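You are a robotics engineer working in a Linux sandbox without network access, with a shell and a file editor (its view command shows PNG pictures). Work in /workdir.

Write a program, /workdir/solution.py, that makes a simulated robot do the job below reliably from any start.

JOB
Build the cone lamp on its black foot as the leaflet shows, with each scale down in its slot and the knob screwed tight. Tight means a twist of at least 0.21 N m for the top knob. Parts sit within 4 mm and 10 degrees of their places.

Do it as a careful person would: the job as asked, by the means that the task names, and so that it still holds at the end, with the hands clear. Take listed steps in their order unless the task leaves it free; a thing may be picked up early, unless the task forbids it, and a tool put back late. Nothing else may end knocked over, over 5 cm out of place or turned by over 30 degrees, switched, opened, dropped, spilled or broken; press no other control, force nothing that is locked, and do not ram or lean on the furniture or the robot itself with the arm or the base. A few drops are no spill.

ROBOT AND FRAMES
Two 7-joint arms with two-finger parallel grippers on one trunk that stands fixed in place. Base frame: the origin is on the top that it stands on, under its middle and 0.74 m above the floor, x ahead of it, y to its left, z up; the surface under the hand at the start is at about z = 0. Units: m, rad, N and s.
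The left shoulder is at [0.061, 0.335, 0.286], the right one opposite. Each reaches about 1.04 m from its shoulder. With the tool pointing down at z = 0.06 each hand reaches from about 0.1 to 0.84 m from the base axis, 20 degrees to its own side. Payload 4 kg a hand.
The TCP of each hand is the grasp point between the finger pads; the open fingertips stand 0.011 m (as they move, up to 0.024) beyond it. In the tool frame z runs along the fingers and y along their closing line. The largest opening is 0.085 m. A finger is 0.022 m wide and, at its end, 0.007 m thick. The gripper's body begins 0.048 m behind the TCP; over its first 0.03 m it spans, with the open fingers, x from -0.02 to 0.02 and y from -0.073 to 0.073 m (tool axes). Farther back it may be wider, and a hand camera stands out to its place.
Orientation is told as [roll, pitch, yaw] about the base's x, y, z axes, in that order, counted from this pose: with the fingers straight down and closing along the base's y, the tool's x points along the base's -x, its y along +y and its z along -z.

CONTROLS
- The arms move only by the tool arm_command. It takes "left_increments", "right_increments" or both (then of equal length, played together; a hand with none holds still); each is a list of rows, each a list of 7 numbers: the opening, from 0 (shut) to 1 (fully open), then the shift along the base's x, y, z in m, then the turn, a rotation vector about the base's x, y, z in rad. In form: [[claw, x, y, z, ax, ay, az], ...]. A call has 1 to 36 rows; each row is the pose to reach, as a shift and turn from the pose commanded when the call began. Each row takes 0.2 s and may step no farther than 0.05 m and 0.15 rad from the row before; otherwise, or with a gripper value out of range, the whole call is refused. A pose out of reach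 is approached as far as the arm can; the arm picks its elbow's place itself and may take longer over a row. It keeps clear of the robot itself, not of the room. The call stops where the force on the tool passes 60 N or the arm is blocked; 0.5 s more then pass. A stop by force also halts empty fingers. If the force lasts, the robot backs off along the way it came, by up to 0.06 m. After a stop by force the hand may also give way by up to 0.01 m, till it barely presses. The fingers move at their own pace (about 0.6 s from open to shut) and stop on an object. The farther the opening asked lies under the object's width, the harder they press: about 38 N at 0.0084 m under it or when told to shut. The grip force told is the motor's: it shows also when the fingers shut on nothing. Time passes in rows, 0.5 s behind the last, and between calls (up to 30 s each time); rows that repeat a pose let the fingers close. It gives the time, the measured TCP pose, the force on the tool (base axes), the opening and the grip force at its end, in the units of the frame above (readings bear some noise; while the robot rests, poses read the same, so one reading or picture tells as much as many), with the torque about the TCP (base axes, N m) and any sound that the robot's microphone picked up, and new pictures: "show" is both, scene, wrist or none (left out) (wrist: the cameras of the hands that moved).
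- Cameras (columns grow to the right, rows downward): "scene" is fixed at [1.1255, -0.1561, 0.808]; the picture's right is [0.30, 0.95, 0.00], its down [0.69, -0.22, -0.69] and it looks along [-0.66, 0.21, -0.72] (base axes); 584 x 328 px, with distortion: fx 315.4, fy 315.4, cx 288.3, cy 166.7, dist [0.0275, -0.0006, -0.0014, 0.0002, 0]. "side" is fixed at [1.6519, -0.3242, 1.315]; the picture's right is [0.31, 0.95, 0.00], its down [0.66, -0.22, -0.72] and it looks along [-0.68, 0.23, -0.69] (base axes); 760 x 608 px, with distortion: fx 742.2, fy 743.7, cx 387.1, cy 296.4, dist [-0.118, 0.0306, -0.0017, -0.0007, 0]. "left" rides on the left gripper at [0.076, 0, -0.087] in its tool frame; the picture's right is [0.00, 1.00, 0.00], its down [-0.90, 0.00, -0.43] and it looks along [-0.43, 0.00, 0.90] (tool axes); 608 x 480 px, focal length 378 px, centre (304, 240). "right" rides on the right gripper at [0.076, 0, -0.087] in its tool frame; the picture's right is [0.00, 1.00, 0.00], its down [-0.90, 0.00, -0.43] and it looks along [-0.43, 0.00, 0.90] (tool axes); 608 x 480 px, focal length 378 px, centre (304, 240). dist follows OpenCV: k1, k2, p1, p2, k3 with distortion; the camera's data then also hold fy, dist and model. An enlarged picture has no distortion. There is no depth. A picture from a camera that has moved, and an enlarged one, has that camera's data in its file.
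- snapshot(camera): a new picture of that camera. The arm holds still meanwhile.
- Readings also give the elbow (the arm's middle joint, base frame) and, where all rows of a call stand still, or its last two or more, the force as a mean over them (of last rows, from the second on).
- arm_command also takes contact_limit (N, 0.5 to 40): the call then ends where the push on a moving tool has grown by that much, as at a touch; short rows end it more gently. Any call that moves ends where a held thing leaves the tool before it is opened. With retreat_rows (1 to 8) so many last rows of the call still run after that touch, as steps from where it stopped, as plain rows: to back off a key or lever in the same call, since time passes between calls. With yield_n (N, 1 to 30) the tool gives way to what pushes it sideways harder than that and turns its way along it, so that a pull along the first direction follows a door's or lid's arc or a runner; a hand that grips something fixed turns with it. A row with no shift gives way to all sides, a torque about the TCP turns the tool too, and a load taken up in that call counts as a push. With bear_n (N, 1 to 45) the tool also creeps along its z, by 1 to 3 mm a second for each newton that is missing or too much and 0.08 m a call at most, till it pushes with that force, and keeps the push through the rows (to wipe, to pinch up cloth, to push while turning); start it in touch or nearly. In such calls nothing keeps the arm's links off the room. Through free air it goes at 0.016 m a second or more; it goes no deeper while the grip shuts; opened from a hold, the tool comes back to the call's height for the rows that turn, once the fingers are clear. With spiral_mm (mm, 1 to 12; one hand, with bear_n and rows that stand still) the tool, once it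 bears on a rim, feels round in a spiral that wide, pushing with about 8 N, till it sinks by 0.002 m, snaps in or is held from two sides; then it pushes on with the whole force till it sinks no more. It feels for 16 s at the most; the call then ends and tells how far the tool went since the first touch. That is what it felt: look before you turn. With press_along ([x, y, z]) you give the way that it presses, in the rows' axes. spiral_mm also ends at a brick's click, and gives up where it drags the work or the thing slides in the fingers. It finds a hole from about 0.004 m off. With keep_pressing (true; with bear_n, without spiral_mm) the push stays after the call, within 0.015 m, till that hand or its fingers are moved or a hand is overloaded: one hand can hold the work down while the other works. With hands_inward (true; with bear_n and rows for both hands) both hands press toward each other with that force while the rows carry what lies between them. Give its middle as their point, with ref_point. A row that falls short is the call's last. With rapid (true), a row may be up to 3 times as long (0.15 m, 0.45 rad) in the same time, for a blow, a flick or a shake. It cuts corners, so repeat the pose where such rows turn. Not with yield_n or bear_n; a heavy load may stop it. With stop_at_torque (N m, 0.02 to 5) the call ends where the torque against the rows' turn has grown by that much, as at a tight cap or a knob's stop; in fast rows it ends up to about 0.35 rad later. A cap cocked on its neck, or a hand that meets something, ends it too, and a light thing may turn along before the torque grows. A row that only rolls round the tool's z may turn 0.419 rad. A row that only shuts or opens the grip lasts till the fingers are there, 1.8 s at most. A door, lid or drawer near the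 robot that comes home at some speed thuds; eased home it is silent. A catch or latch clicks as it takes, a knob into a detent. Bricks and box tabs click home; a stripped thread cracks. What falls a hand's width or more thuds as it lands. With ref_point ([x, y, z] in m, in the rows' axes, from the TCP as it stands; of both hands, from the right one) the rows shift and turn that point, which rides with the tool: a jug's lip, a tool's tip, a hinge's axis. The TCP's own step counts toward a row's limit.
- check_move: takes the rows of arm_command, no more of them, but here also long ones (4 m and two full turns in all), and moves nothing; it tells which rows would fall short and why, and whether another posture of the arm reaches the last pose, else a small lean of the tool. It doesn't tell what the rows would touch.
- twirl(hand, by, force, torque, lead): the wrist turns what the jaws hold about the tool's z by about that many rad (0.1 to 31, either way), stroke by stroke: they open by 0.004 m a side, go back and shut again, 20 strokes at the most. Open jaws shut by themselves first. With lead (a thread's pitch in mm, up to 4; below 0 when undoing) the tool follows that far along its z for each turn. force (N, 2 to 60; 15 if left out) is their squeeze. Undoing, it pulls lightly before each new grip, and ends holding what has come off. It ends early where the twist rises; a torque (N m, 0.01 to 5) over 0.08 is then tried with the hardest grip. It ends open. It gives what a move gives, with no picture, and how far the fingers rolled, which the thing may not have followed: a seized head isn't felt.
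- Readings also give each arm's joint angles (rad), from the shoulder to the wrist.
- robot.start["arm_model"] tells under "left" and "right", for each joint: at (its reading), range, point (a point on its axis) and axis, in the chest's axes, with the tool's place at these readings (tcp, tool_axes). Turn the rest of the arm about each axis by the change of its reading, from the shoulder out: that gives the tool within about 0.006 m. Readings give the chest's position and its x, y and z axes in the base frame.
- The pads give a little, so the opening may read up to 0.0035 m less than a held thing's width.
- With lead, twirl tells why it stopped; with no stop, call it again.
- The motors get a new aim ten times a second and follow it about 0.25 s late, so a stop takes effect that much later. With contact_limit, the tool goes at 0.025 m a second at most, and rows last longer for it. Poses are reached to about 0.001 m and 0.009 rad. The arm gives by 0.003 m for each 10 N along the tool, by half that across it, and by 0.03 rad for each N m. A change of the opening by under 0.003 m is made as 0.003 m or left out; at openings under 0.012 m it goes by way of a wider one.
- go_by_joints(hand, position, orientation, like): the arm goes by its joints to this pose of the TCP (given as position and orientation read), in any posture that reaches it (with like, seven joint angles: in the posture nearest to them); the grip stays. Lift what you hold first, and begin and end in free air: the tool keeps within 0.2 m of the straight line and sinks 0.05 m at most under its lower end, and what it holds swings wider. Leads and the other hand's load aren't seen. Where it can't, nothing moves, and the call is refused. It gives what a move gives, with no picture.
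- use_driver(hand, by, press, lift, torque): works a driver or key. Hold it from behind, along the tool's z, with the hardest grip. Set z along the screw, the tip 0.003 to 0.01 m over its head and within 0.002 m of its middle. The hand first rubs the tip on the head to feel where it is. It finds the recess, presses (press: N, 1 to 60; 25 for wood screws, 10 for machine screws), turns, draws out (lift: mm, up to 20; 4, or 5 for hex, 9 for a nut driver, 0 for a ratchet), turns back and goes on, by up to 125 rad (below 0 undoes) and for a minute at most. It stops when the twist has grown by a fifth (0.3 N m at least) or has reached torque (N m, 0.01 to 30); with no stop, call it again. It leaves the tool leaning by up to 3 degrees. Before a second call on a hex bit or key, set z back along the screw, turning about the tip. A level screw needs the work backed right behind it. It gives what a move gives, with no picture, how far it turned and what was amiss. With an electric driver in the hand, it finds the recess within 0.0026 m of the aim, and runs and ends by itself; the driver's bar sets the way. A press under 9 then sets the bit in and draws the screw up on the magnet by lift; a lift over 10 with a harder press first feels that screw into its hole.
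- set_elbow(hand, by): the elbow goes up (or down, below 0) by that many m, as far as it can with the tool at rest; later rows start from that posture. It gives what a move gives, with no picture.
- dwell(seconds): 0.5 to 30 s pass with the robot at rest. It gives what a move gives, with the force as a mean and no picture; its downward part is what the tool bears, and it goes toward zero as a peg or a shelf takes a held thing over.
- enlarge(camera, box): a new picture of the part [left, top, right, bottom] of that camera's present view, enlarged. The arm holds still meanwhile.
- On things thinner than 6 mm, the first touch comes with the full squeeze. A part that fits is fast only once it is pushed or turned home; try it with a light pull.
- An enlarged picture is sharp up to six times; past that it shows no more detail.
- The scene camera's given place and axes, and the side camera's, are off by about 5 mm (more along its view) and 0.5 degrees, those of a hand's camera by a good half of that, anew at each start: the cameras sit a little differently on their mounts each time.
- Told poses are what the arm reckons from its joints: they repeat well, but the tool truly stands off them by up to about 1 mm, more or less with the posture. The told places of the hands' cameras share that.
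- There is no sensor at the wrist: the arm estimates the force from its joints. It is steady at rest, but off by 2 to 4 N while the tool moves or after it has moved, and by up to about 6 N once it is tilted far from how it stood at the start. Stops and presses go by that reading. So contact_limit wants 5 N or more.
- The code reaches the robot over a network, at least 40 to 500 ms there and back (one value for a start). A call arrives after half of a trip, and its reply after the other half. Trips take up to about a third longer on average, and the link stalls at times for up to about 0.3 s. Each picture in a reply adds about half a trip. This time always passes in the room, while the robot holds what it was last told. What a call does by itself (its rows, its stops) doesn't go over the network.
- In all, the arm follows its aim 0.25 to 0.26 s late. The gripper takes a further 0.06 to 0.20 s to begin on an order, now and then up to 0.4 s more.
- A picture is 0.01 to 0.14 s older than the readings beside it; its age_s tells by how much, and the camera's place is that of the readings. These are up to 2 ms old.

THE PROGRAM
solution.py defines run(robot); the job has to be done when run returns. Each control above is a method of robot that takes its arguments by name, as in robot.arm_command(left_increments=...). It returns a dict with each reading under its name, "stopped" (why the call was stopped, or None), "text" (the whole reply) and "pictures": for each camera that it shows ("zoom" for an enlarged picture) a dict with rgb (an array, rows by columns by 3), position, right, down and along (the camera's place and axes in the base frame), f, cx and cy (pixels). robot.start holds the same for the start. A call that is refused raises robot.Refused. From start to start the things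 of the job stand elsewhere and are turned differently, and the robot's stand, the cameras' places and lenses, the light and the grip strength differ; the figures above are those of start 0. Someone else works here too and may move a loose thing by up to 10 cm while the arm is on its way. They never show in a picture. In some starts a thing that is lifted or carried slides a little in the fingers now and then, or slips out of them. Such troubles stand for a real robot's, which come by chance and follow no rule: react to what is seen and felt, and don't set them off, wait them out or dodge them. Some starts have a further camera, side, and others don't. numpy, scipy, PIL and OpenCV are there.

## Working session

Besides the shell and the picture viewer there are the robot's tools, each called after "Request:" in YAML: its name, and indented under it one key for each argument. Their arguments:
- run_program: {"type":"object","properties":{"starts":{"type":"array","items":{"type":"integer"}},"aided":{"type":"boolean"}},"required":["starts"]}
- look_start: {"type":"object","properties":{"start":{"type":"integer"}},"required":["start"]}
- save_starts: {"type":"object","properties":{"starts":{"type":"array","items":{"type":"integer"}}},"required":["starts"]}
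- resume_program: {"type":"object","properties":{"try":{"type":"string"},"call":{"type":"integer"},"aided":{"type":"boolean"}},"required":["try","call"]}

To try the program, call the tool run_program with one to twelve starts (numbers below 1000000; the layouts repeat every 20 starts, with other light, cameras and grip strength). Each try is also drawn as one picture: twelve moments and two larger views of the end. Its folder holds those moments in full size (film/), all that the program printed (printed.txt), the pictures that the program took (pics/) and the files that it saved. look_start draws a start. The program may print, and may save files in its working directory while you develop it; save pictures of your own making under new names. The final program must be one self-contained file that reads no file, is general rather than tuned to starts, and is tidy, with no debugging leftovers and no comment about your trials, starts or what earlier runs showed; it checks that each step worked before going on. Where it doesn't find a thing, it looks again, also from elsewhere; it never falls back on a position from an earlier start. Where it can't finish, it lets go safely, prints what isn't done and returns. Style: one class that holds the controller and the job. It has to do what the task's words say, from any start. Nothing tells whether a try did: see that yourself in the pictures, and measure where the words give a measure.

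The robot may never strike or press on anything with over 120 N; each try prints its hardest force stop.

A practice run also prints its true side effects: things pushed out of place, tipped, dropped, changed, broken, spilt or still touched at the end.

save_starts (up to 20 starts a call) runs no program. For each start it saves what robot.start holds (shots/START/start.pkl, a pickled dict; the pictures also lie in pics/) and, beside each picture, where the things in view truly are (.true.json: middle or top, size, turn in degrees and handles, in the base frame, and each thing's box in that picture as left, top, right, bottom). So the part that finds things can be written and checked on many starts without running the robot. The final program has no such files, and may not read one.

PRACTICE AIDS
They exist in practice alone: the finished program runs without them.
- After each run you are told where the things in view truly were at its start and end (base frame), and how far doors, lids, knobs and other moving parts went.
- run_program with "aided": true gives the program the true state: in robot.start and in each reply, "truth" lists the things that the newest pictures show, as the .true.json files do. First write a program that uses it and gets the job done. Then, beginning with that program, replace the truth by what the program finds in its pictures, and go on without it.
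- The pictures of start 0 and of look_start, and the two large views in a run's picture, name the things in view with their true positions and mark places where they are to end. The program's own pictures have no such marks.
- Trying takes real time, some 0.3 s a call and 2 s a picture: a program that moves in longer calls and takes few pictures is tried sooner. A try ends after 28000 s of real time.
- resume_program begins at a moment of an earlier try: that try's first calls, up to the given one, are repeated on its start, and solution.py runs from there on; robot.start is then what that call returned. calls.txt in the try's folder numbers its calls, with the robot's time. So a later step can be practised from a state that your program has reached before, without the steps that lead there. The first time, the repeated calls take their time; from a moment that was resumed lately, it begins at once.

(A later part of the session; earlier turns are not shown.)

View /workdir/runs/056_start236/film.png

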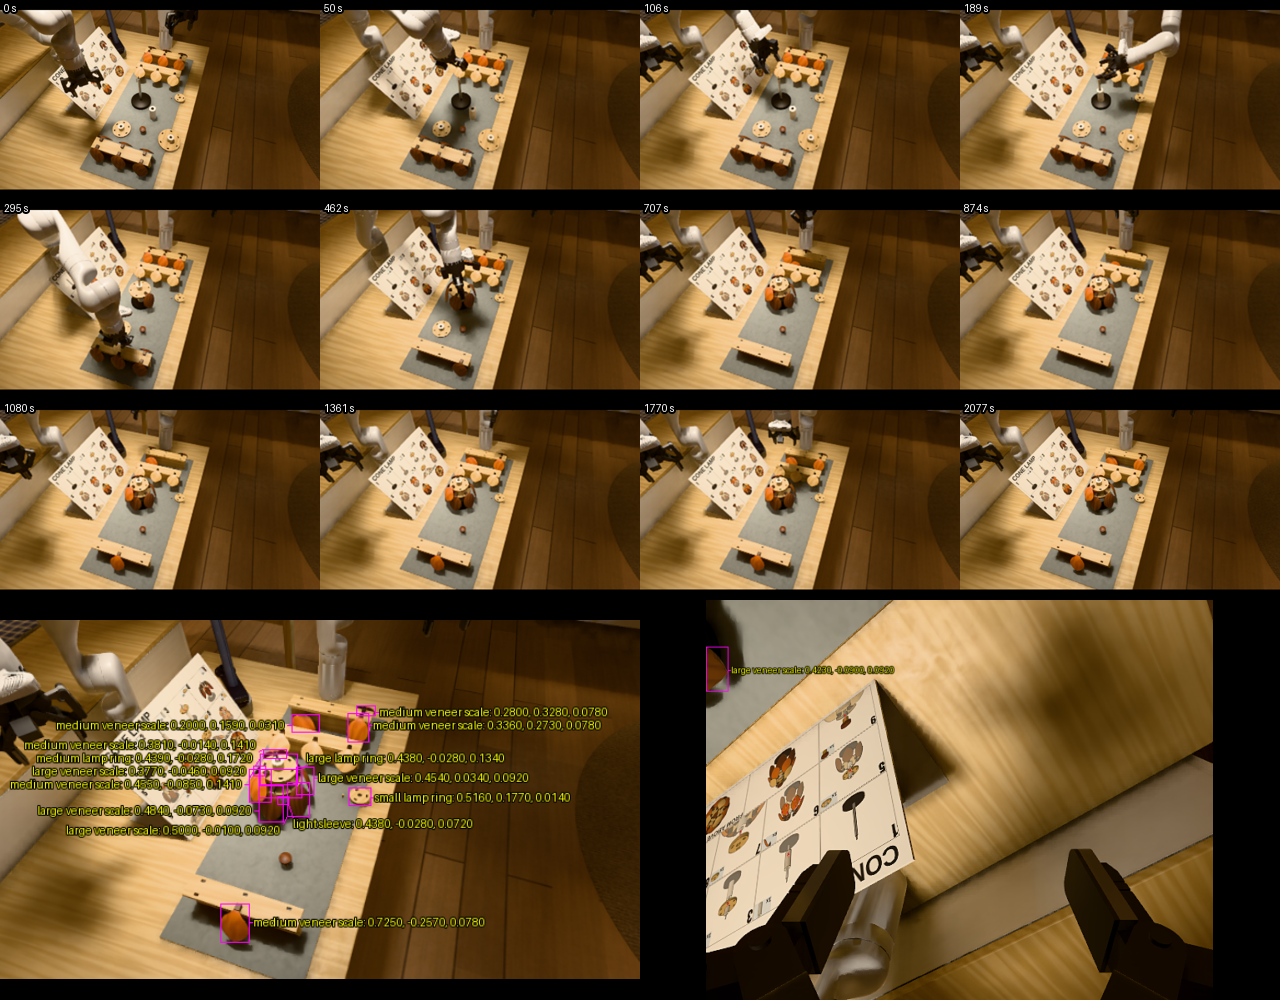

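View /workdir/runs/056_start225/film.png

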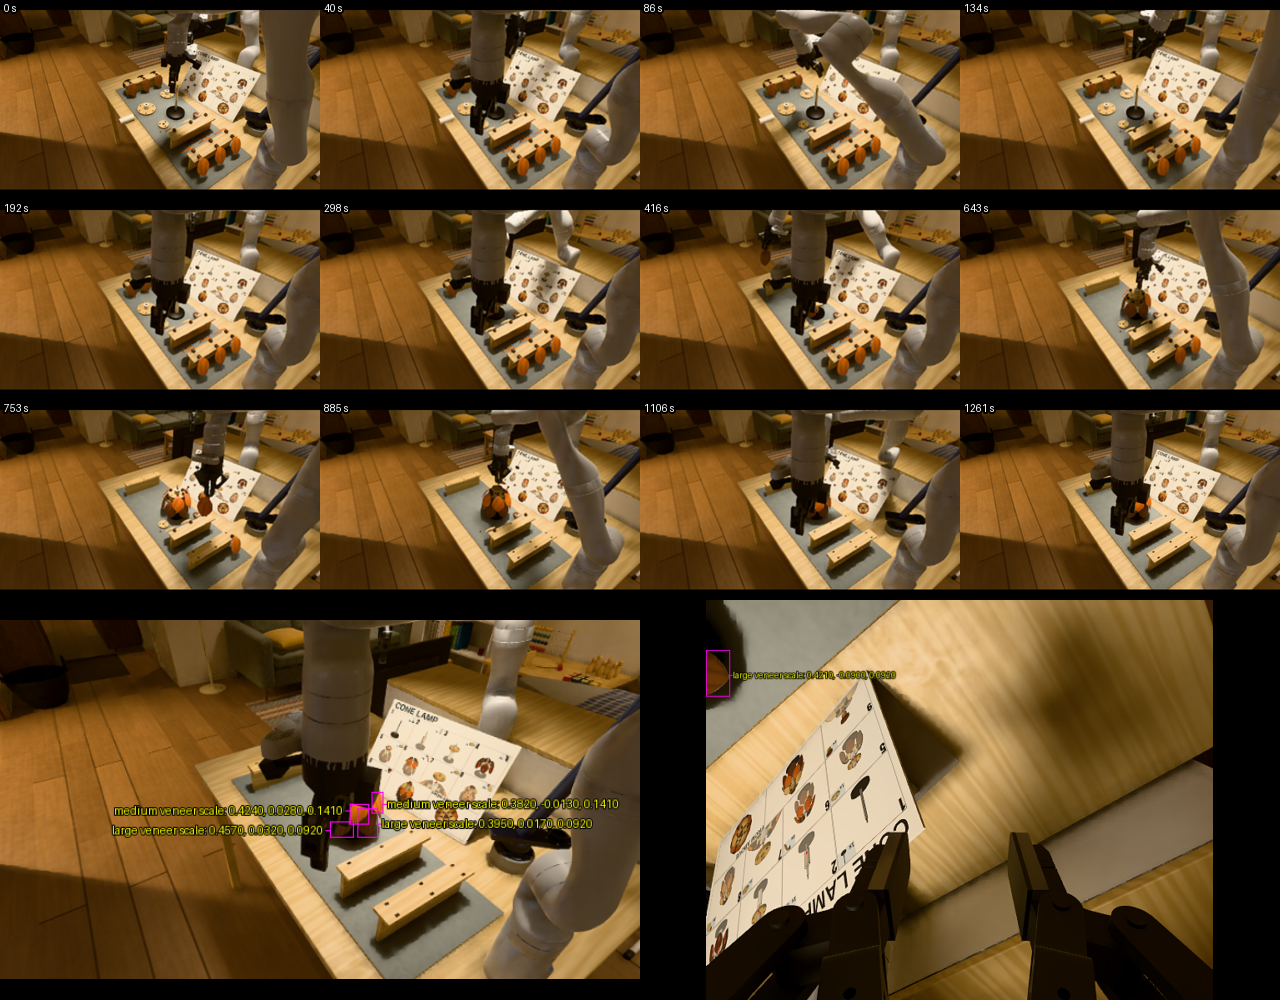

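```bash
cd /workdir && sed -n 1,520p src/e_job.py
```

```text
# ---------------------------------------------------------------- the controller and the job

WIDEST, SHUT, PLAY, SAFE_HEIGHT = 85 * MM, 0.5 * MM, 11 * MM, 0.25
OVERVIEWS = [(0, 0.33, 0.22, 170), (0, 0.56, 0.05, 140), (1, 0.66, -0.16, -170)]
SECOND_VIEWS = [(1, 0.47, -0.15, -135), (0, 0.42, 0.12, 135), (0, 0.62, 0.2, 180), (1, 0.68, 0.0, -150)]
POST_VIEWS = [(135, -25, 0.52), (50, -25, 0.42), (135, -30, 0.39), (215, -30, 0.39), (270, -15, 0.39)]
MISSES = [(0, 0), (0, 0), (1.3, 0), (-1.3, 0), (0, 1.3), (0, -1.3)]
TOO_COSTLY, TWIST = 40, 0.35
RESTING = (0.01, 0.01, 0.005, 0.07, 0.07, 0.2)
DESCENT = pose(z=np.arange(6) * 0.025)[:, None]


def is_scale(part):
    return any(part.shape is kind for kind in SCALES)


class Lamp:
    """The controller and the job. A step that fails raises RuntimeError."""

    def __init__(self, robot):
        self.robot, self.readings, self.troubles = robot, dict(robot.start), (RuntimeError, ValueError, robot.Refused)
        self.hands = [Record(name=name, side=side, shoulder=np.array([0.0605, side * 0.3354, 0.2857]),
                             mount=pose(), opening=WIDEST, load=None, hold=None, grips=None)
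                      for name, side in zip(HANDS, (1, -1))]
        for hand in self.hands:
            hand.aim, hand.trust = self.tcp(hand), 1
        self.things, self.kit, self.chance, self.misgrips = [], pose(), np.random.default_rng(0), []

    # ------------------------------------------------------------ moving

    def call(self, control, **arguments):
        reply = getattr(self.robot, control)(**arguments)
        self.readings.update(reply)
        for hand in self.hands:
            if hand.load:
                hand.load.T = self.tcp(hand) @ hand.hold
        return reply

    def tcp(self, hand):
        T = pose(*self.readings[f"{hand.name}_position"])
        T[:3, :3] = Rotation.from_euler("xyz", self.readings[f"{hand.name}_orientation"]).as_matrix()
        return T @ tool()

    def width(self, hand):
        return self.readings[f"{hand.name}_opening"]

    def joints(self, hand):
        return self.readings[f"{hand.name}_joint angles"]

    def move(self, hand, poses, **options):
        """Plays poses and tells whether they ran to their end.

        Rows count from the commanded pose, which no reading tells: it is tracked here, and drawn
        toward the readings after moves through free air.
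        """
        poses = np.concatenate([line(a, b, 0.041, 0.125) for a, b in zip([hand.aim, *poses], poses)])
        for chunk in np.array_split(poses, len(poses) // (37 if options else 17) + 1):
            turns = Rotation.from_matrix(chunk[:, :3, :3] @ hand.aim[:3, :3].T).as_rotvec()
            rows = np.c_[np.full(len(chunk), hand.opening / WIDEST), chunk[:, :3, 3] - hand.aim[:3, 3], turns]
            reply = self.call("arm_command", **{f"{hand.name}_increments": rows.tolist()}, **options)
            miss = twist(inv(chunk[-1]) @ self.tcp(hand))
            if hand.load and ("left the tool" in (reply["stopped"] or "")
                              or self.width(hand) < max(hand.grips.width - 6 * MM, SHUT)):
                self.lose(hand)
            if reply["stopped"] or "bear_n" in options or norm(miss[:3]) > 8 * MM:
                hand.aim, hand.trust = self.tcp(hand), 1
                return False
            hand.trust = min(hand.trust + (not options), 8)
            hand.aim = chunk[-1] @ pose(*(miss * (not options) / hand.trust))
        return True

    def lose(self, hand):
        """Notes that the load has slipped out, and where it has most likely come to rest."""
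        part, hand.load, hand.aim, hand.trust = hand.load, None, self.tcp(hand), 1
        below = [T for T in self.perches(part) if norm((T - part.T)[:2, 3]) < 0.02]
        part.T = below[0] if below else pose(z=MAT_TOP - carry(part.T, part.shape.cloud)[:, 2].min()) @ part.T
        part.seen = False
        self.set_fingers(hand, hand.grips.width + PLAY)
        raise RuntimeError(f"the {part.shape.name} slipped out of the fingers")

    def feel(self, hand, goal, limit=8, step=4 * MM):
        """Goes straight to a pose unless something is touched on the way."""
        start, trust, way = hand.aim, hand.trust, goal[:3, 3] - hand.aim[:3, 3]
        arrived = self.move(hand, line(start, goal, step, 0.03), contact_limit=limit)
        if not arrived and "row's line" in (self.readings["stopped"] or ""):
            part = (hand.aim[:3, 3] - start[:3, 3]) @ way / max(way @ way, 1e-9)
            hand.aim, hand.trust = between(start, goal, part), trust
        return arrived

    def glide(self, hand, goal):
        """Goes slowly and straight to a pose nearby."""
        if not self.move(hand, line(hand.aim, goal, 0.012, 0.05)):
            raise RuntimeError(f"the {hand.name} hand was stopped on its way")

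    def set_fingers(self, hand, opening):
        hand.opening, aim, trust = float(np.clip(opening, 0, WIDEST)), hand.aim, hand.trust
        if self.move(hand, np.array([aim, aim])):
            hand.aim, hand.trust = aim, trust

    def travel(self, hand, goal, opening=None):
        """Goes to a pose through free air, once the other hand is out of the way."""
        for other in self.hands:
            if other is not hand or abs(self.joints(hand)[2]) > (1.2 if hand.load else 0.8):
                self.park(other)
        self.go(hand, goal, opening)

    def park(self, hand):
        """Takes a hand out of the way; an arm whose elbow has swung aside goes there by its joints."""
        position, yaw = [0.42, hand.side * 0.42, 0.4], hand.side * 170 * DEG
        if norm(position - hand.aim[:3, 3]) > 0.03 and abs(self.joints(hand)[2]) < 0.8:
            self.go(hand, pose(*position) @ tool(yaw))
        if abs(self.joints(hand)[2]) > 0.4:
            balls, tree = self.balls(hand, hand.opening), self.obstacles(hand.load)
            self.move(hand, self.risen(hand, hand.aim, balls, tree, 0.36)[None])
            with contextlib.suppress(self.robot.Refused):
                self.call("go_by_joints", hand=hand.name, position=position, orientation=[0, 0, yaw], like=ELBOW_UP)
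                hand.aim, hand.trust = self.tcp(hand), 1
            if norm(position - hand.aim[:3, 3]) > 0.03:
                self.go(hand, pose(*position) @ tool(yaw))

    def go(self, hand, goal, opening=None):
        """Goes to a pose: straight if it is near, else over everything, and by feel where the way is tight."""
        start, tree = hand.aim, self.obstacles(hand.load)
        opening = hand.opening if opening is None else opening
        balls = [self.balls(hand, width) for width in (hand.opening, opening)]
        direct = np.concatenate([[start], line(start, goal, 0.015, 0.06)])
        efforts = self.effort(hand, direct, np.vstack(balls), tree)
        if len(direct) < 9 and efforts.max() <= min(efforts[[0, -1]].max(), 4) + 0.5:
            legs = [(direct[1:], opening)]
        else:
            first, last = (self.risen(hand, T, b, tree) for T, b in zip((start, goal), balls))
            legs = [(line(start, first, 0.03), hand.opening), (sweep(hand.shoulder, first, last), opening),
                    (line(last, goal, 0.02), opening)]
        for poses, hand.opening in legs:
            tight = self.effort(hand, poses, self.balls(hand, hand.opening), tree).max() > 10
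            if not self.move(hand, poses, **({"contact_limit": 20} if tight else {})):
                raise RuntimeError(f"the {hand.name} hand was stopped on its way")

    def risen(self, hand, T, balls, tree, height=SAFE_HEIGHT):
        """The pose over T in which the hand and its load pass over everything."""
        outward = unit(np.r_[T[:2, 3] - hand.shoulder[:2], 0])
        choices = []
        for angle, shift in itertools.product((0, 10, -10, 20, 30, 40), (0, -0.05, 0.05)):
            top = pose(*(T[:3, 3] + shift * outward), *(np.cross(outward, (0, 0, 1)) * angle * DEG))
            top[:3, :3] = top[:3, :3] @ T[:3, :3]
            top[2, 3] += max(height - (carry(top, balls[:, :3])[:, 2] - balls[:, 3]).min(), 0)
            efforts = self.effort(hand, line(T, top, 0.015, 0.06), balls, tree)
            choices.append((np.minimum(efforts, 100).sum() / 3 + abs(angle) / 20 + abs(shift) * 10, top))
        return min(choices, key=lambda choice: choice[0])[1]

    # ------------------------------------------------------------ room

    def floor(self, points):
        on_mat = (np.abs(carry(inv(self.kit), points)[..., :2]) < (0.42, 0.172)).all(-1)
        return MAT_TOP * on_mat

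    def obstacles(self, without=None, scene=None):
        clouds = [carry(thing.T, thing.shape.cloud) for thing in scene or self.things if thing is not without]
        return cKDTree(np.concatenate([np.zeros((1, 3)), *clouds]), balanced_tree=False, compact_nodes=False)

    @staticmethod
    def balls(hand, opening):
        if not hand.load:
            return hand_balls(opening)
        points = carry(hand.hold, thinned(hand.load.shape.cloud, 8 * MM))
        return np.vstack([hand_balls(hand.grips.width), np.c_[points, np.tile([0, 6 * MM], (len(points), 1))]])

    def effort(self, hand, tools, balls, tree):
        """For each tool pose, a cost for straining the arm and for coming close to things."""
        cost = strain(hand.shoulder, tools)
        tools = tools[np.isfinite(cost)]
        centres = np.concatenate([carry(tools, balls[:, :3]), arm_points(hand.shoulder, tools)], 1)
        balls = np.vstack([balls, ARM_BALLS])
        gaps = centres[..., 2] - self.floor(centres)
        for size in np.unique(balls[:, 3] + balls[:, 4]):
            alike = balls[:, 3] + balls[:, 4] == size
            gaps[:, alike] = np.minimum(gaps[:, alike], tree.query(centres[:, alike], distance_upper_bound=size)[0])
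        cost[np.isfinite(cost)] += crowding(gaps - balls[:, 3], balls[:, 4])
        return cost

    def doubt(self, tools):
        """For each tool pose, a cost for being like those that have just been tried in vain."""
        return sum(3 * (length(twist(inv(T) @ tools) / np.repeat([0.04, 0.5], 3)) < 1) for T in self.misgrips)

    def plans(self, part, goals, rise, grips=None, scene=None):
        """For each goal, the cheapest way to take a part and bring it down there from rise above."""
        grips = grips or part.shape.grips
        grasps, balls = part.T @ grips.tools, hand_balls(grips.width + PLAY)
        everything, others, there = self.obstacles(None, scene), self.obstacles(part, scene), self.obstacles(part)
        lifts = [(0, 0, 0.045)]
        if not part.seat:
            lifts += [-0.075 * unit(grasps[:, :3, 2] * (1, 1, 0)) + (0, 0, 0.012),
                      0.06 * unit((0, 0, 0.2) - grasps[:, :3, 2]), 0.055 * unit(part.T[:3, 2] + (0, 0, 1.2))]
        lifts = [np.broadcast_to(lift, (len(grasps), 3)) for lift in lifts]
        stages = [(k / 9, 0) for k in range(10)] + [(1, k * 0.01) for k in range(1, 7)]
        ways = np.array([[k * lift + (0, 0, up) for k, up in stages] for lift in lifts])
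        load = carry(part.T, thinned(part.shape.cloud, 8 * MM))
        gaps = others.query(load + ways[:, 2:, :, None], distance_upper_bound=5 * MM)[0].min((1, 3))
        scraping = np.where(gaps < 2.5 * MM, 20, gaps < 5 * MM) * (not part.seat) + np.sign(range(len(lifts)))[:, None]
        best = [Record(cost=np.inf) for _ in goals]
        for hand in self.hands:
            taking = self.effort(hand, pose(*np.moveaxis(ways[:, :10:3], -1, 0)) @ grasps, balls, everything).max(1)
            taking += scraping + self.doubt(grasps) + grips.costs + 0.1 * np.abs(posture(hand.shoulder, grasps)[:, 0])
            fit = np.argsort(taking.min(0))[:50]
            tools = pose(z=np.array([0, 0.5, 1]) * rise)[:, None, None] @ goals[:, None] @ grips.tools[fit]
            totals = self.effort(hand, tools, balls, there).max(0) + taking.min(0)[fit]
            totals += 0.1 * np.abs(posture(hand.shoulder, tools[0])[..., 3:] - (0, 1.2, 0)).sum(-1)
            for k, row in enumerate(totals):
                grip = fit[row.argmin()]
                if row.min() < best[k].cost:
                    best[k] = Record(cost=row.min(), hand=hand, grips=grips, grip=grips.tools[grip], index=k,
                                     lift=lifts[taking[:, grip].argmin()][grip])
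        return best

    def plan(self, *arguments, **options):
        return min(self.plans(*arguments, **options), key=lambda plan: plan.cost)

    def crowd(self, part, over=-1):
        """All but a part as seen from above, with the shade to come, as far as it stands over a height."""
        points = self.obstacles(part, [*self.things, Record(shape=SHADE, T=self.foot.T)]).data[::3]
        return cKDTree(points[points[:, 2] > over, :2])

    def free_places(self, part):
        """Two sets of poses on the mat, well away from everything: upright ones, and ones tilted as the part lay."""
        spots, holders = self.kit @ spread(x=(0.22, 0.02), y=(0.12, 0.02)), [h for h in self.hands if h.load is part]
        far = np.min([length(spots[:, :2, 3] - hand.shoulder[:2]) for hand in holders or self.hands], 0)
        worth = np.minimum(self.crowd(part).query(spots[:, :2, 3])[0], 0.12) - 0.5 * np.maximum(far - 0.58, 0)
        upright = (spots[np.argsort(-worth)[:3], None] @ pose(z=MAT_TOP, rz=np.arange(12) * 30 * DEG)).reshape(-1, 4, 4)
        tilt = pose(0, 0, 0, *twist(part.origin if holders else part.T)[3:])
        return upright, upright @ pose(z=-carry(tilt, part.shape.cloud)[:, 2].min()) @ tilt

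    def drags(self, part):
        """Ways to slide a part over the mat toward open space, hooked by a slot or pushed with the shut fingertips."""
        others, everything, crowd, balls = self.obstacles(part), self.obstacles(), self.crowd(part, 0.04), hand_balls(0)
        load = carry(part.T, thinned(part.shape.cloud, 8 * MM))
        middle, holes = load.mean(0), carry(part.T, part.slots.reshape(-1, 4, 4)[:, :3, 3])
        for yaw, hand, hooked in itertools.product(np.arange(24) * 15 * DEG, self.hands, {False, len(holes) > 0}):
            ways = np.outer(np.arange(13) * 0.02, pose(rz=yaw)[:3, 0])
            shifts = ways if hooked else ways[[0, *range(12)]]
            scraping = others.query(load + shifts[:, None], distance_upper_bound=0.01)[0].min(1) < 4 * MM
            barred = scraping & shifts.any(1) | (self.floor(middle + shifts + ways[[0, 2], None]) == 0).any(0)
            cramped = np.maximum(0.1 - crowd.query((middle + shifts)[:, :2])[0], 0)
            tools = hooks(holes[(holes - holes.mean(0)) @ ways[1] > -1e-9], yaw) if hooked else pushers(load, yaw)
            ends = np.array([tools, pose(z=0.02) @ tools if hooked else tools @ pose(z=-0.05)])
            entry = np.concatenate([np.linspace(*ends, 3), DESCENT[1:] @ ends[1]])
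            entering = self.effort(hand, entry, balls, others if hooked else everything).max(0) + self.doubt(tools)
            fit = np.argsort(entering)[:30]
            along = pose(*ways.T)[:, None] @ entry[:None if hooked else 1, None, fit]
< truncated lines 251-262 >
...d some things."""
        if things:
            eye = Record(T=self.tcp(hand) @ CAMERA @ hand.mount, f=378.0, centre=np.array([304, 240]))
            pixels = project(eye, np.concatenate([carry(thing.T, thing.shape.cloud) for thing in things]))
            border = margin * resolution(eye, things[0].T)
            low = np.clip(pixels.min(0) - border, 0, (508, 400))
            high = np.clip(pixels.max(0) + border, low + (100, 80), (608, 480))
            picture = self.call("enlarge", camera=hand.name, box=[int(v) for v in (*low, *high)])["pictures"]["zoom"]
        else:
            picture = self.call("snapshot", camera=hand.name)["pictures"][hand.name]
        told = pose(*picture["position"])
        told[:3, :3] = Rotation.from_matrix(np.c_[picture["right"], picture["down"], picture["along"]]).as_matrix()
        return Record(rgb=picture["rgb"], hand=hand, told=told, T=told @ hand.mount, f=picture["f"], slopes={},
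                      centre=np.array([picture["cx"], picture["cy"]]) - 0.5,
                      root=cv2.GaussianBlur(np.sqrt(picture["rgb"].astype(np.float32) + 8), (0, 0), 0.8),
                      fingers=carry(self.tcp(hand), finger_faces(self.width(hand))))

    def station(self, hand, x, y, z, yaw, tilt=-25):
        """Puts a hand's camera at a place; with this tilt it looks straight down."""
        T = tool(yaw * DEG, tilt * DEG)
        self.travel(hand, pose(*((x, y, z) - (T @ CAMERA)[:3, 3])) @ T, WIDEST)

    def overviews(self, stations):
        views = []
        for index, x, y, yaw in stations:
            self.station(self.hands[index], x, y, 0.52, yaw)
            views.append(self.look(self.hands[index]))
        return views

    def screens(self, *without):
        return faces_of(self.others(*without))

    def others(self, *without):
        return [thing for thing in self.things if not any(thing is w for w in without)]

    def add(self, shape, T, seat=None):
        slots = np.array(getattr(shape, "slots", []))
        self.things.append(Record(shape=shape, T=T, seat=seat, seen=True, origin=T, slots=slots))
        return self.things[-1]

    def seated_on(self, base):
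        return [thing for thing in self.things if thing.seat is base]

    def shift(self, base, change):
        """Notes that a thing has moved, and all that sits on it."""
        base.T = change @ base.T
        for thing in self.seated_on(base):
            self.shift(thing, change)

    def calibrate(self, hand):
        """Looks down the post from several sides, to find it and how the camera sits on the hand."""
        views = []
        for yaw, tilt, height in POST_VIEWS:
            self.station(hand, *self.foot.T[:2, 3], height, hand.side * yaw, tilt)
            views.append(self.look(hand, self.foot))
        post, unknowns = self.foot.T, np.zeros(10)
        for reach, turn in ((0.012, 30 * DEG), (0.002, 0)):
            sightings = []
            for view, (shape, height, step) in itertools.product(views, ((FOOT_RIM, 0.0245, 1.5 * MM),
                                                                         (POST_TIP, HEX_TOP, 0.4 * MM))):
                view.T, tip = view.told @ hand.mount, shape is POST_TIP
                guesses = post @ spread(x=(reach, step), y=(reach, step), rz=(turn * tip, 10 * DEG))
                fit = locate(shape, post, [view], guesses, (0.01, 0.01, 0.01, 1e-4, 1e-4, 0.1 if tip else 1e-4), step)
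                if fit.share > 0.4:
                    sightings.append(Record(seen=inv(view.T) @ fit.T @ pose(z=height), told=view.told, height=height,
                                            tip=tip, yaw=heading(inv(self.foot.T) @ fit.T)))
            if min(sum(s.tip == tip for s in sightings) for tip in (True, False)) < 3:
                raise RuntimeError("the post doesn't show clearly")
            unknowns[9] = np.angle(sum(np.exp(6j * s.yaw) for s in sightings if s.tip)) / 6
            unknowns = least_squares(self.post_errors, unknowns, x_scale=1e-3, loss="soft_l1", args=(sightings,)).x
            hand.mount, post = pose(*unknowns[:6]), self.foot.T @ pose(*unknowns[6:9], rz=unknowns[9])
        self.foot.T = pose(*post[:2, 3], rz=heading(post))

    def post_errors(self, unknowns, sightings):
        mount, post = pose(*unknowns[:6]), self.foot.T @ pose(*unknowns[6:9], rz=unknowns[9])
        errors = [*(unknowns[:3] / (4 * MM)), *(unknowns[3:6] / 0.007), unknowns[8] / (0.3 * MM)]
        for s in sightings:
            due = inv(s.told @ mount) @ post @ pose(z=s.height)
            a, b = due[:3, 3], s.seen[:3, 3]
            errors += [*((unit(a) - unit(b)) * norm(a) / (0.2 * MM)),
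                       wrap(6 * heading(inv(s.seen) @ due)) / 0.024 if s.tip else (norm(a) - norm(b)) / (0.5 * MM)]
        return errors

    def find(self, shape, views, level, give):
        """Searches the views for a shape, and new ones from elsewhere if they don't show it."""
        for stations in ([], SECOND_VIEWS[:2], SECOND_VIEWS[2:]):
            views += self.overviews(stations)
            fit = detect(shape, views, level, give, self.screens())
            if merit(fit) > (0.52 if hasattr(shape, "grips") else 0.4):
                break
        if merit(fit) < 0.4:
            raise RuntimeError(f"the {shape.name} was not found")
        return fit.T

    def survey(self):
        """Finds the foot, the racks with their scales, and the loose parts."""
        self.things = []
        for hand in self.hands:
            self.park(hand)
        views = self.overviews(OVERVIEWS)
        rim = self.find(FOOT_RIM, views, MAT_TOP, (0.01, 0.01, 1e-3, 1e-4, 1e-4, 1e-4))
        self.foot = self.add(FOOT, pose(*rim[:2, 3]))
        for hand in self.hands[::-1]:
            self.calibrate(hand)
            self.station(hand, *self.foot.T[:2, 3], 0.52, hand.side * 135)
            views.append(self.look(hand))
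        for view in views:
            view.T = view.told @ view.hand.mount
        self.racks, self.scales, give = [], [], (0.01, 0.01, 1e-3, 0.003, 0.003, 0.1)
        for shape, kind in zip(RACKS, SCALES):
            T = self.find(shape, views, RACK_TOP, give)
            T = max((refine(shape, T @ pose(y=y), views, give, 4 * MM, self.screens()) for y in (0, -0.1, 0.1)),
                    key=merit).T
            self.racks.append(self.add(shape.board, pose(*T[:2, 3], RACK_TOP, rz=heading(T))))
            self.scales.append([self.add(kind, self.racks[-1].T @ slot, self.racks[-1]) for slot in shape.slots])
        along = unit(self.racks[0].T[:3, 3] - self.racks[1].T[:3, 3])
        self.kit = pose(*(self.racks[0].T[:2, 3] + self.racks[1].T[:2, 3]) / 2, rz=np.arctan2(along[1], along[0]))
        for fixture in (LEAFLET, PEG):
            self.add(fixture, self.kit)
        *self.rings, self.sleeve, self.knob = (self.add(shape, self.find(shape, views, MAT_TOP / 2, RESTING))
                                               for shape in (*RINGS, SLEEVE, KNOB))

    def inspect(self, hand, part):
        """Looks closely at a part, and tells whether it is about where it should be."""
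        views, screens = [self.look(hand, part)], self.screens(part)
        if part.seat:
            fit = locate(part.shape, part.T, views, part.T @ spread(x=(4 * MM, MM), y=(4 * MM, MM)),
                         (0.003, 0.003, 0.0007, 0.02, 0.04, 0.03), MM, screens)
        else:
            guesses = spread(x=(6 * MM, 1.5 * MM), y=(6 * MM, 1.5 * MM), z=(6 * MM, 3 * MM)) @ part.T
            fit = locate(part.shape, part.T, views, guesses, RESTING, 1.5 * MM, screens)
        if merit(fit) < 0.35:
            return False
        part.T = fit.T
        self.measure_turn(part, views[0])
        if part.seat and hasattr(part.seat.shape, "kind") and lean(fit.T) < 2 * DEG:
            slot = inv(part.seat.T) @ fit.T
            part.seat.slots[self.slot_of(part)] = pose(*slot[:2, 3], rz=heading(slot))
        return True

    def measure_turn(self, part, view):
        """Finds by a ring's slots whether it has turned about its own axis."""
        if len(part.slots):
            give, screens = (0.002, 0.002, 0.001, 0.01, 0.01, 0.02), self.screens(part)
            kept = refine(part.shape, part.T, [view], give, MM, screens)
            turned = locate(part.shape, part.T, [view], part.T @ spread(rz=(np.pi / len(part.slots), 0.02)), give,
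                            1.5 * MM, screens)
            if turned.share > kept.share + 0.06:
                part.T = turned.T

    @staticmethod
    def slot_of(scale):
        return length((scale.seat.T @ scale.seat.slots - scale.T)[:, :3, 3]).argmin()

    def look_down(self, thing, height):
        """A whole picture from over a thing, taken with a free hand."""
        hand = min(self.hands, key=lambda hand: bool(hand.load) + norm(thing.T[:2, 3] - hand.shoulder[:2]))
        x, y = thing.T[:2, 3] - hand.shoulder[:2]
        spot = hand.shoulder[:2] + unit(np.array([x, y])) * np.clip(np.hypot(x, y), 0.33, 0.65)
        self.station(hand, *spot, height, np.arctan2(-y, -x) / DEG)
        return self.look(hand)

    def look_round(self, point, *things):
        """Pictures of a point from four sides, as slanted as a hand can reach: whole, or enlarged round some things."""
        views, tree = [], self.obstacles()
        tilt, aside, distance = np.array(list(itertools.product((10, 0, -10, -20), (0.2, -0.2, 0.6), (0.4, 0.32)))).T
        for yaw in heading(self.kit) + np.arange(4) * np.pi / 2:
            eyes = tool(yaw + aside, tilt * DEG) @ CAMERA
            eyes[:, :3, 3] = point - distance[:, None] * eyes[:, :3, 2]
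            tools, liking = eyes @ inv(CAMERA), tilt / 8 - 3 * np.abs(aside) + 10 * distance
            costs = np.array([self.effort(hand, tools, hand_balls(WIDEST), tree) - liking for hand in self.hands])
            index, best = np.unravel_index(costs.argmin(), costs.shape)
            if costs.min() < TOO_COSTLY:
                self.travel(self.hands[index], tools[best], WIDEST)
                views.append(self.look(self.hands[index], *things, margin=0.05))
        return views

    def perches(self, part):
        """Where a falling part may be caught: where it came from, in a home nearby, or on the tip of the post."""
        homes = sorted((base.T @ place for base, place in self.homes(part)), key=lambda T: norm((T - part.T)[:2, 3]))
        if is_scale(part):
            return [part.origin, *homes[:2]]
        return [part.origin, homes[0], pose(z=HEX_TOP - carry(homes[0], part.shape.cloud)[:, 2].min()) @ homes[0]]

    def glimpses(self, part):
        """Fits of a part that may lie any way, the likeliest first, from ever more pictures."""
        views, screens, perches = [self.look_down(part, 0.42)], self.screens(part), [part.T, *self.perches(part)]
        for reach, stations in ((0, []), (0.06, []), (0.06, []), (0.12, OVERVIEWS), (0.2, SECOND_VIEWS)):
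            views += self.overviews(stations)
            fits = tumbled(part.shape, views, perches, reach, self.others(part), self.chance) if reach else []
            fits += [refine(part.shape, T, views, RESTING, 4 * MM, screens) for T in perches]
            yield sorted([*fits, detect(part.shape, views, MAT_TOP / 2, RESTING, screens)], key=weight, reverse=True)
            if not reach:
                views += self.look_round(np.r_[part.T[:2, 3], max(part.T[2, 3], 0.12) / 2])

    def proof(self, part, T):
        """How well close looks from several sides bear out a part's pose, and the pose that they give."""
        views = self.look_round(carry(T, part.shape.cloud).mean(0), Record(shape=part.shape, T=T))
        T = refine(part.shape, T, views, np.repeat([5 * MM, 0.1], 3), 7 * MM, self.screens(part)).T
        guesses = spread(x=(3 * MM, MM), y=(3 * MM, MM), z=(3 * MM, 1.5 * MM)) @ T
        fits = [locate(part.shape, T, [view], guesses, np.repeat([2 * MM, 0.05], 3), MM, self.screens(part))
                for view in views]
        shares, counts = np.array([(0.2, 25), *((fit.share, fit.count) for fit in fits)]).T
        return np.exp(np.average(np.log(shares + 0.05), weights=counts)) - 0.05, T

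    def search(self, part):
        """Finds a part that is not where it was; one that has fallen into a home sits there."""
        if part.seat and self.follow(part.seat):
            return
        part.seat, part.seen, tried = None, False, []
        for fits in self.glimpses(part):
            fresh = (fit for fit in fits if weight(fit) > 0.27 and all(differ(part.shape, fit.T, T) for _, T in tried))
            for fit in itertools.islice(fresh, 2):
                worth, T = self.proof(part, fit.T)
                tried.append((worth + weight(fit), fit.T))
                if tried[-1][0] > 0.85:
                    return self.found(part, T)
        worth, T = max(tried, key=lambda trial: trial[0], default=(0, None))
        if worth < 0.62:
            raise RuntimeError(f"the {part.shape.name} was not found")
        self.found(part, T)

    def found(self, part, T):
        part.T, part.seen = T, True
        for base, place in self.homes(part):
            aside = pose(*np.clip((T - base.T @ place)[:2, 3], -0.012, 0.012) * (base is self.foot))
            if self.sits(T, aside @ base.T @ place):
                self.shift(base, aside)
                part.T, part.seat = base.T @ place, base
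                return

    @staticmethod
    def sits(T, place, distance=3 * MM, angle=6 * DEG):
        error = twist(inv(place) @ T)
        return norm(error[:3]) < distance and norm(error[3:]) < angle

    def follow(self, stand):
        """Finds the foot or a rack anew, with all that sits on it, and tells whether it has moved."""
        while stand.seat:
            stand = stand.seat
        members = [stand, *self.seated_on(stand)]
        members += [scale for member in members[1:] for scale in self.seated_on(member)]
        whole = join(*(moved(inv(stand.T) @ member.T, member.shape) for member in members), name=stand.shape.name)
        guesses = stand.T @ spread(x=(0.11, 5 * MM), y=(0.11, 5 * MM), rz=(0.5, 0.05))
        fit = locate(whole, stand.T, [self.look_down(stand, 0.52)], guesses, (0.01, 0.01, 1e-4, 1e-4, 1e-4, 0.05),
                     4 * MM, self.screens(*members))
        if merit(fit) < 0.35:
            raise RuntimeError(f"the {stand.shape.name} was not found")
        change = inv(stand.T) @ fit.T
        self.shift(stand, fit.T @ inv(stand.T))
        return norm(change[:2, 3]) + 0.1 * abs(heading(change)) > 3 * MM

    def check_lamp(self, hand, *things, turn=0.0):
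        """Finds the lamp's axis by its topmost part, and that part's yaw if it may have turned."""
        top = [self.foot, *self.seated_on(self.foot)][-1]
        view, scales = self.look(hand, top, *things, margin=8 * MM), self.seated_on(top)
        if hasattr(top.shape, "slots"):
            heads = (moved(top.slots[self.slot_of(scale)], HEAD) for scale in scales)
            shape = join(top.shape, *heads, name=top.shape.name)
```

```bash
cd /workdir && cat src/b_models.py; cat build.sh; cat src/z_run.py
```

```text
# ---------------------------------------------------------------- the hand

CAMERA = pose(0.076, 0, -0.087) @ pose(ry=-25.46 * DEG) @ pose(rz=90 * DEG)


def fingertip(opening):
    """How far the fingertips stand beyond the TCP at an opening."""
    return np.interp(opening, [0, 0.03, 0.056, 0.07, 0.085], [0.0245, 0.0238, 0.0205, 0.017, 0.011])


def finger_faces(opening):
    half, tip = opening / MM / 2, fingertip(opening) / MM
    boxes = [((-11, 11), (half, half + 7), (tip - 38, tip)), ((-13, 13), (half + 2, half + 14), (tip - 45, tip - 12)),
             ((-19, 19), (half + 4, half + 28), (-60, tip - 38))]
    return np.concatenate([block(x, side * np.array(y), z).faces for x, y, z in boxes for side in (1, -1)])


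def hand_balls(opening):
    """The hand as balls in the tool frame: centre, radius and the room that each should keep."""
    half, tip = opening / MM / 2, fingertip(opening) / MM
    body, swing = 28 + 0.8 * half, 0.58 - np.arcsin((half - 5.7) / 57.5)
    outer_link = np.linspace((30.6 + 31.7 * np.cos(swing), 31.7 * np.sin(swing) - 83.5), (half + 25, tip - 51), 5)
    groups = [*(((-7, 7), [y], [z], 7, 5) for y, z in outer_link),
              ((-7.4, 0, 7.4), [half + 3.5], [tip - 3.6], 3.6, 1.5),
              ((-7.4, 0, 7.4), [half + 3.5], tip - np.array([10, 17, 25, 33]), 3.7, 3),
              ((-6, 6), [half + 8], tip - np.array([19, 30, 40]), 7, 4),
              ((-7, 7), [half + 16], (-29, -44), 13, 6),
              ((-10, 10), (body / 5, body * 3 / 5, body), (-58, -72), 11, 7),
              ((75, 95), [12], (-90, -108), 15, 10),
              ((-42,), [14], (-95, -118), 17, 10),
              ((-18, 18), [18], [-98], 21, 10),
              ((0,), [0], (-130, -170, -210, -250), 46, 15),
              ((0,), [0], [-310], 62, 20)]
    return MM * np.unique([(x, side * y, z, radius, room) for xs, ys, zs, radius, room in groups
                           for x, y, z, side in itertools.product(xs, ys, zs, (1, -1))], axis=0)


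def crowding(gaps, room):
    """A cost for the worst of some gaps that should each keep some room."""
    worst = np.maximum(1 - gaps / room, 0).max(-1, initial=0)
    return 5 * worst ** 2 + 50 * (worst > 1)


def clash(tools, opening, other_tool, other_opening):
    """For poses of one hand, a cost for coming close to the other hand."""
    ours, theirs = hand_balls(opening), hand_balls(other_opening)
    gaps = length(carry(inv(other_tool) @ tools, ours[:, :3])[:, :, None] - theirs[:, :3]) - theirs[:, 3]
    return crowding(gaps.min(-1) - ours[:, 3], 2 * ours[:, 4])


# ---------------------------------------------------------------- the kit, in mm
# A rest is a way in which a part lies on a level surface: its pose there, and the point, the
# width and the hue of a spot on it that stands out from above. Redness is log(red / green).
# A makeshift is a kind of grip that only serves to pass a part to the other hand.

DARK, WHITE, BROWN = (-0.33, -0.33, -0.33), (0, 0, 1), (1.5, -1.7, -0.3)


def steep(*tilts):
    """Tilts of the hand, in degrees, with costs that favour an upright one."""
    return {tilt: np.sqrt(abs(tilt)) / 4 + 0.2 * (tilt > 0) for tilt in tilts}


def round_grips(width, floor, tilts, sides=24, ends=(pose(),), flat=None):
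    """Ways to hold a round part by a wall whose free height begins at floor.

    A twelve-sided wall is best held by its flats, one of which faces the yaw given as flat.
    """
    tools, costs = [], []
    for (tilt, cost), yaw, end in itertools.product(tilts.items(), np.arange(sides) * 2 * np.pi / sides, ends):
        corner = np.clip(tilt / 45, -1, 1) * 7 * MM
        low = 4 * MM + (7 * MM - abs(corner)) * abs(np.sin(tilt * DEG))
        tools.append(end @ pose(z=floor * MM + low) @ tool(yaw, tilt * DEG)
                     @ pose(-corner, 0, 4 * MM - fingertip(width * MM)))
        costs.append(cost + (flat is not None and 1.5 * abs(np.sin(6 * (yaw - flat * DEG)))))
    return Record(tools=np.array(tools), costs=np.array(costs), width=width * MM)


def hooks(holes, yaw):
    """Ways to set a corner of the shut fingertips over one of some holes, with the hand leaning roughly along yaw."""
    corners = [pose(x * 11 * MM, y * 7 * MM, fingertip(0), rz=np.arctan2(-y, -x)) for x in (1, -1) for y in (1, -1)]
    leans = tool(yaw + np.arange(-90, 91, 30)[:, None] * DEG, np.array([-35, -45]) * DEG).reshape(-1, 1, 4, 4)
    return (pose(*holes.T)[:, None, None] @ leans @ inv(corners)).reshape(-1, 4, 4)


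def pushers(points, yaw):
    """Ways to set the shut fingertips just over the mat, behind a thing that is to be pushed along yaw."""
    middle, tilts = pose(*points.mean(0)[:2], MAT_TOP, rz=yaw), np.array([0, -25, 25, -45, 45, -62]) * DEG
    x, y, _ = carry(inv(middle), points).T
    tips = pose(x[np.abs(y) < 0.012].min() - np.array([[0.018], [0.03]]), 0, (3 + 11 * np.abs(np.sin(tilts))) * MM)
    leans = tool(np.arange(12)[:, None, None] * 30 * DEG, tilts)
    return (middle @ tips @ leans @ pose(z=-fingertip(0))).reshape(-1, 4, 4)


def head_grips(slants):
    """Ways to hold a scale by its head, clear of the leaf's neck and with the leaf in view."""
    back = 7.2 + slants / 8 + np.minimum(slants + 20, 0) / 10
    tips = pose(-back * MM, 0, (1.8 + np.abs(slants) / 8) * MM, ry=slants * DEG)
    return Record(tools=tips @ tool(np.pi) @ pose(z=-fingertip(12 * MM)), costs=np.abs(slants) / 8, width=12 * MM)


def leaf_grips(grid):
    """Ways to hold a scale across its leaf, and ways to pinch the leaf's rim."""
    def ways(frames, slants, width, depth):
        tips = np.array(frames)[:, None, None] @ pose(ry=slants * DEG)[:, None] @ pose(rz=np.array([0, np.pi]))
        return Record(tools=tips.reshape(-1, 4, 4) @ pose(z=depth - fingertip(width)), width=width,
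                      costs=np.tile(np.repeat(np.abs(np.sin(slants * DEG)), 2), len(frames)))

    grid = grid * MM
    along = unit(np.gradient(grid, axis=0))
    width, rims = 2 * grid[:, -1, 1].max(), []
    widest = grid[:, -1, 1] > width / 2 - 0.3 * MM
    x, _, z = along[widest, -1].mean(0)
    middle = pose(*(grid[widest, -1].mean(0) * (1, 0, 1)), ry=np.arctan2(-z, x))
    for row, (edge, inner) in itertools.product(range(5, 10), ((0, 1), (-1, -2))):
        inward = unit(grid[row, inner] - grid[row, edge])
        normal = unit(np.cross(inward, along[row, inner]))
        rims.append(pose(*grid[row, edge]))
        rims[-1][:3, :3] = np.c_[np.cross(normal, inward), normal, inward]
    slants = np.arange(-45, 46, 15)
    return [ways([middle], np.r_[slants, slants + 180], width, 6 * MM), ways(rims, slants[1:-1], 3 * MM, 13 * MM)]


def ring(name, radius, slot_radius, slot_angles, hub, grips):
    slots = pose(rz=np.array(slot_angles) * DEG) @ pose(x=slot_radius * MM, z=10 * MM)
    mouths = [outline(carry(slot, oblong((-3.2, 3.2), (-5.2, 5.2), 0) * MM) / MM, 1) for slot in slots]
    body = [plain(lathe([(0, 0), (radius, 0), (radius, 10), (0, 10)])), outline(polygon(6.2, hub, 6), 1),
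            outline(polygon(radius, 10, 120), 0)]
    if hub > 10:
        body += [plain(lathe([(15, 10), (15, hub), (0, hub)])), outline(polygon(15, hub, 48), -1)]
    return join(*body, *mouths, name=name, slots=slots, height=hub * MM, fold=len(slots), grips=grips,
                redness=(0.0, 0.55), rests=[(pose(), (0, 0, hub), 12, DARK)])


def scale(name, camber, stations):
    tab = skin([oblong((0, 0), (0, 0), -9.5), oblong((-1.8, 1.8), (-3.8, 3.8), -9.5),
                oblong((-3, 3), (-5, 5), -8.3), oblong((-3, 3), (-5, 5), 0)])
    grid, grips = leaf(stations, camber), head_grips(np.arange(-20, 21, 5))
    return join(HEAD, plain(tab), skin(grid), name=name, rests=[], grips=grips, passing_grips=grips,
                steep_grips=head_grips(np.arange(-45, 21, 5)), makeshifts=leaf_grips(grid))


def rack(kind, rows):
    slots = np.array([pose(rz=row * np.pi) @ pose(0.016, y) for row in range(rows) for y in (-0.1, 0, 0.1)])
    board = join(plain(block((-25, 25), (-135, 135), (-10, 0))), plain(block((-6, 6), (-125, 125), (-92, -10))),
                 outline(oblong((-25, 25), (-135, 135), 0), 0), name="rack", slots=slots, kind=kind)
    return join(board, *(moved(slot, kind) for slot in slots), board=board, slots=slots, fold=rows,
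                name=f"rack of {kind.name}s", rests=[(pose(), (17.5, 0, 14), 13, DARK)])


HEAD = skin([oblong((1, 1), (0, 0), 0), oblong((-6, 9), (-6, 6), 0), oblong((-6, 9), (-6, 6), 13.3),
             oblong((-5.3, 8.3), (-5.3, 5.3), 14), oblong((1, 1), (0, 0), 14)])
FOOT = join(lathe([(55.9, 10), (55.9, 24.5), (53, 28), (45, 30), (0, 30)]),
            lathe([(6, 30), (6, 197), (4.55, 200), (0, 200)], 6),
            lathe([(2.85, 200), (2.85, 217), (2.05, 218), (0, 218)], 12), name="foot")
FOOT_RIM = join(outline(polygon(55.9, 24.5, 64), 1), name="foot", fold=0,
                rests=[(pose(z=-10 * MM), (0, 0, 24.5), 112, DARK)])
POST_TIP = join(*(outline(polygon(*size), -1) for size in ((6, 197, 6), (4.55, 200, 6), (2.05, 218, 16))))
SLEEVE = join(lathe([(0, 0), (17, 0), (17, 85), (0, 85)], 48), outline(polygon(7.5, 85), 1),
              outline(polygon(7.5, 0)[::-1], 1), name="sleeve", height=85 * MM, fold=0, redness=(-0.2, 0.35),
              grips=round_grips(34, 60, {-60: 0, -52: 0.3, -70: 0.3, 50: 1, 60: 1, -25: 1, 0: 1}, 24,
                                (pose(), pose(z=85 * MM, rx=np.pi))),
              rests=[(pose(), (0, 0, 85), 15, DARK), (pose(z=17 * MM, ry=90 * DEG), (0, 0, 42), 40, WHITE)])
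KNOB = join(lathe([(0, 0), (9, 0), (9, 19)]), lathe([(0, 19), (15.8, 19), (15.8, 30), (8, 34), (0, 34)], 16),
            outline(polygon(15.8, 30, 16), 0), outline(polygon(3.3, 0, 16)[::-1], 1),
            name="knob", height=34 * MM, fold=16, redness=(0.3, 1.2),
            grips=round_grips(31.5, 18, steep(0, -8, 8, -15, 15, -25, 25, -40, 40, -55, 55, -70, 70), 48),
            turning_grips=round_grips(31.5, 19, {0: 0}, 16), passing_grips=round_grips(31.5, 19, {0: 0}, 16),
            makeshifts=[round_grips(18, -14, steep(0, -10, 10, -20, 20), 16, [pose(rx=np.pi)])],
            rests=[(pose(), (0, 0, 28), 31, BROWN), (pose(z=34 * MM, rx=np.pi), (0, 0, 24), 31, BROWN),
                   (pose(z=8.5 * MM, ry=71 * DEG), (0, 0, 25), 26, BROWN)])
RINGS = [
    ring("large ring", 56, 46, range(0, 360, 60), 40,
         round_grips(30, 15, {-35: 0, -45: 0.5, 35: 1, 0: 0.5}, flat=15)),
    ring("medium ring", 46, 36, range(30, 360, 60), 35,
         round_grips(30, 14, {0: 0.2, -25: 0, -40: 0.5, 25: 1}, flat=15)),
    ring("small ring", 29, 20, range(0, 360, 120), 10,
         round_grips(58, 1.8, steep(0, -10, 10, -20, 20, -35, 40, -48, -55, -62), 36, flat=0))]
SCALES = [
    scale("large scale", 0.0071, [
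        (5.5, 10.4, 5.8), (11.1, 10.2, 9.1), (16.0, 7.8, 16.2), (20.0, 3.1, 23.0), (24.4, -3.7, 28.9),
        (28.2, -11.5, 31.6), (31.2, -20.1, 33.6), (33.4, -29.0, 33.6), (35.4, -38.5, 33.1),
        (37.2, -48.0, 29.3), (38.8, -57.5, 24.4), (40.3, -67.6, 13.4), (41.5, -77.7, 1.4)]),
    scale("medium scale", 0.0084, [
        (5.5, 10.4, 5.7), (10.5, 10.2, 8.3), (15.1, 8.1, 11.7), (19.6, 4.9, 17.2), (25.1, 0.1, 24.6),
        (30.3, -5.8, 28.4), (34.9, -12.6, 31.1), (38.6, -20.0, 32.1), (42.1, -28.0, 32.1),
        (45.1, -36.3, 29.0), (47.5, -44.6, 24.1), (49.5, -53.6, 14.2), (51.0, -62.7, 1.1)]),
    scale("small scale", 0.0081, [
        (5.5, 10.4, 5.6), (9.6, 10.5, 7.8), (13.6, 9.4, 10.2), (17.6, 7.5, 15.1), (22.8, 4.4, 23.8),
        (27.9, 0.6, 28.4), (32.8, -4.0, 31.7), (37.3, -9.0, 32.7), (41.6, -14.7, 32.8),
        (45.5, -20.6, 30.1), (49.1, -26.8, 26.2), (52.3, -33.6, 17.2), (55.0, -40.6, 2.4)])]
RACKS = [rack(kind, rows) for kind, rows in zip(SCALES, (2, 2, 1))]
LEAFLET = join(plain(skin([[(x, y, z) for x in (-265, 340)] for y, z in ((-185, 0), (-300, 295), (-335, 295))])),
               name="leaflet")
PEG = join(plain(block((-79, -74), (113, 118), (10, 24))), name="peg on the mat")
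SHADE = join(plain(lathe([(56, 47), (88, 47), (88, 120), (75, 160), (29, 213)])), name="finished shade")
MAT_TOP, RACK_TOP, FOOT_TOP, HEX_TOP, POST_TOP = 10 * MM, 101.7 * MM, 30.3 * MM, 200 * MM, 218 * MM
THREAD_TOP, TAB = 205.5 * MM, 9.5 * MM
#!/bin/bash
# build.sh [final | MAINFILE]
cd /workdir
if [ "$1" = final ]; then cat src/[a-z]_*.py > solution.py; else
{ cat src/[a-y]_*.py; echo; echo "STEPS=[n for n in 'survey thread insert_scale move_up set_knob tighten_knob search follow clear_round_foot set_aside drag hand_over review hunt retrieve stow lay_down uncover'.split() if hasattr(Lamp,n)]"; echo "def MAIN(d): d.build()"; cat dev.py; [ -n "$1" ] && cat $1; } > solution.py; fi
python -c "import solution"


def run(robot):
    cv2.setNumThreads(1)
    Lamp(robot).build()
```

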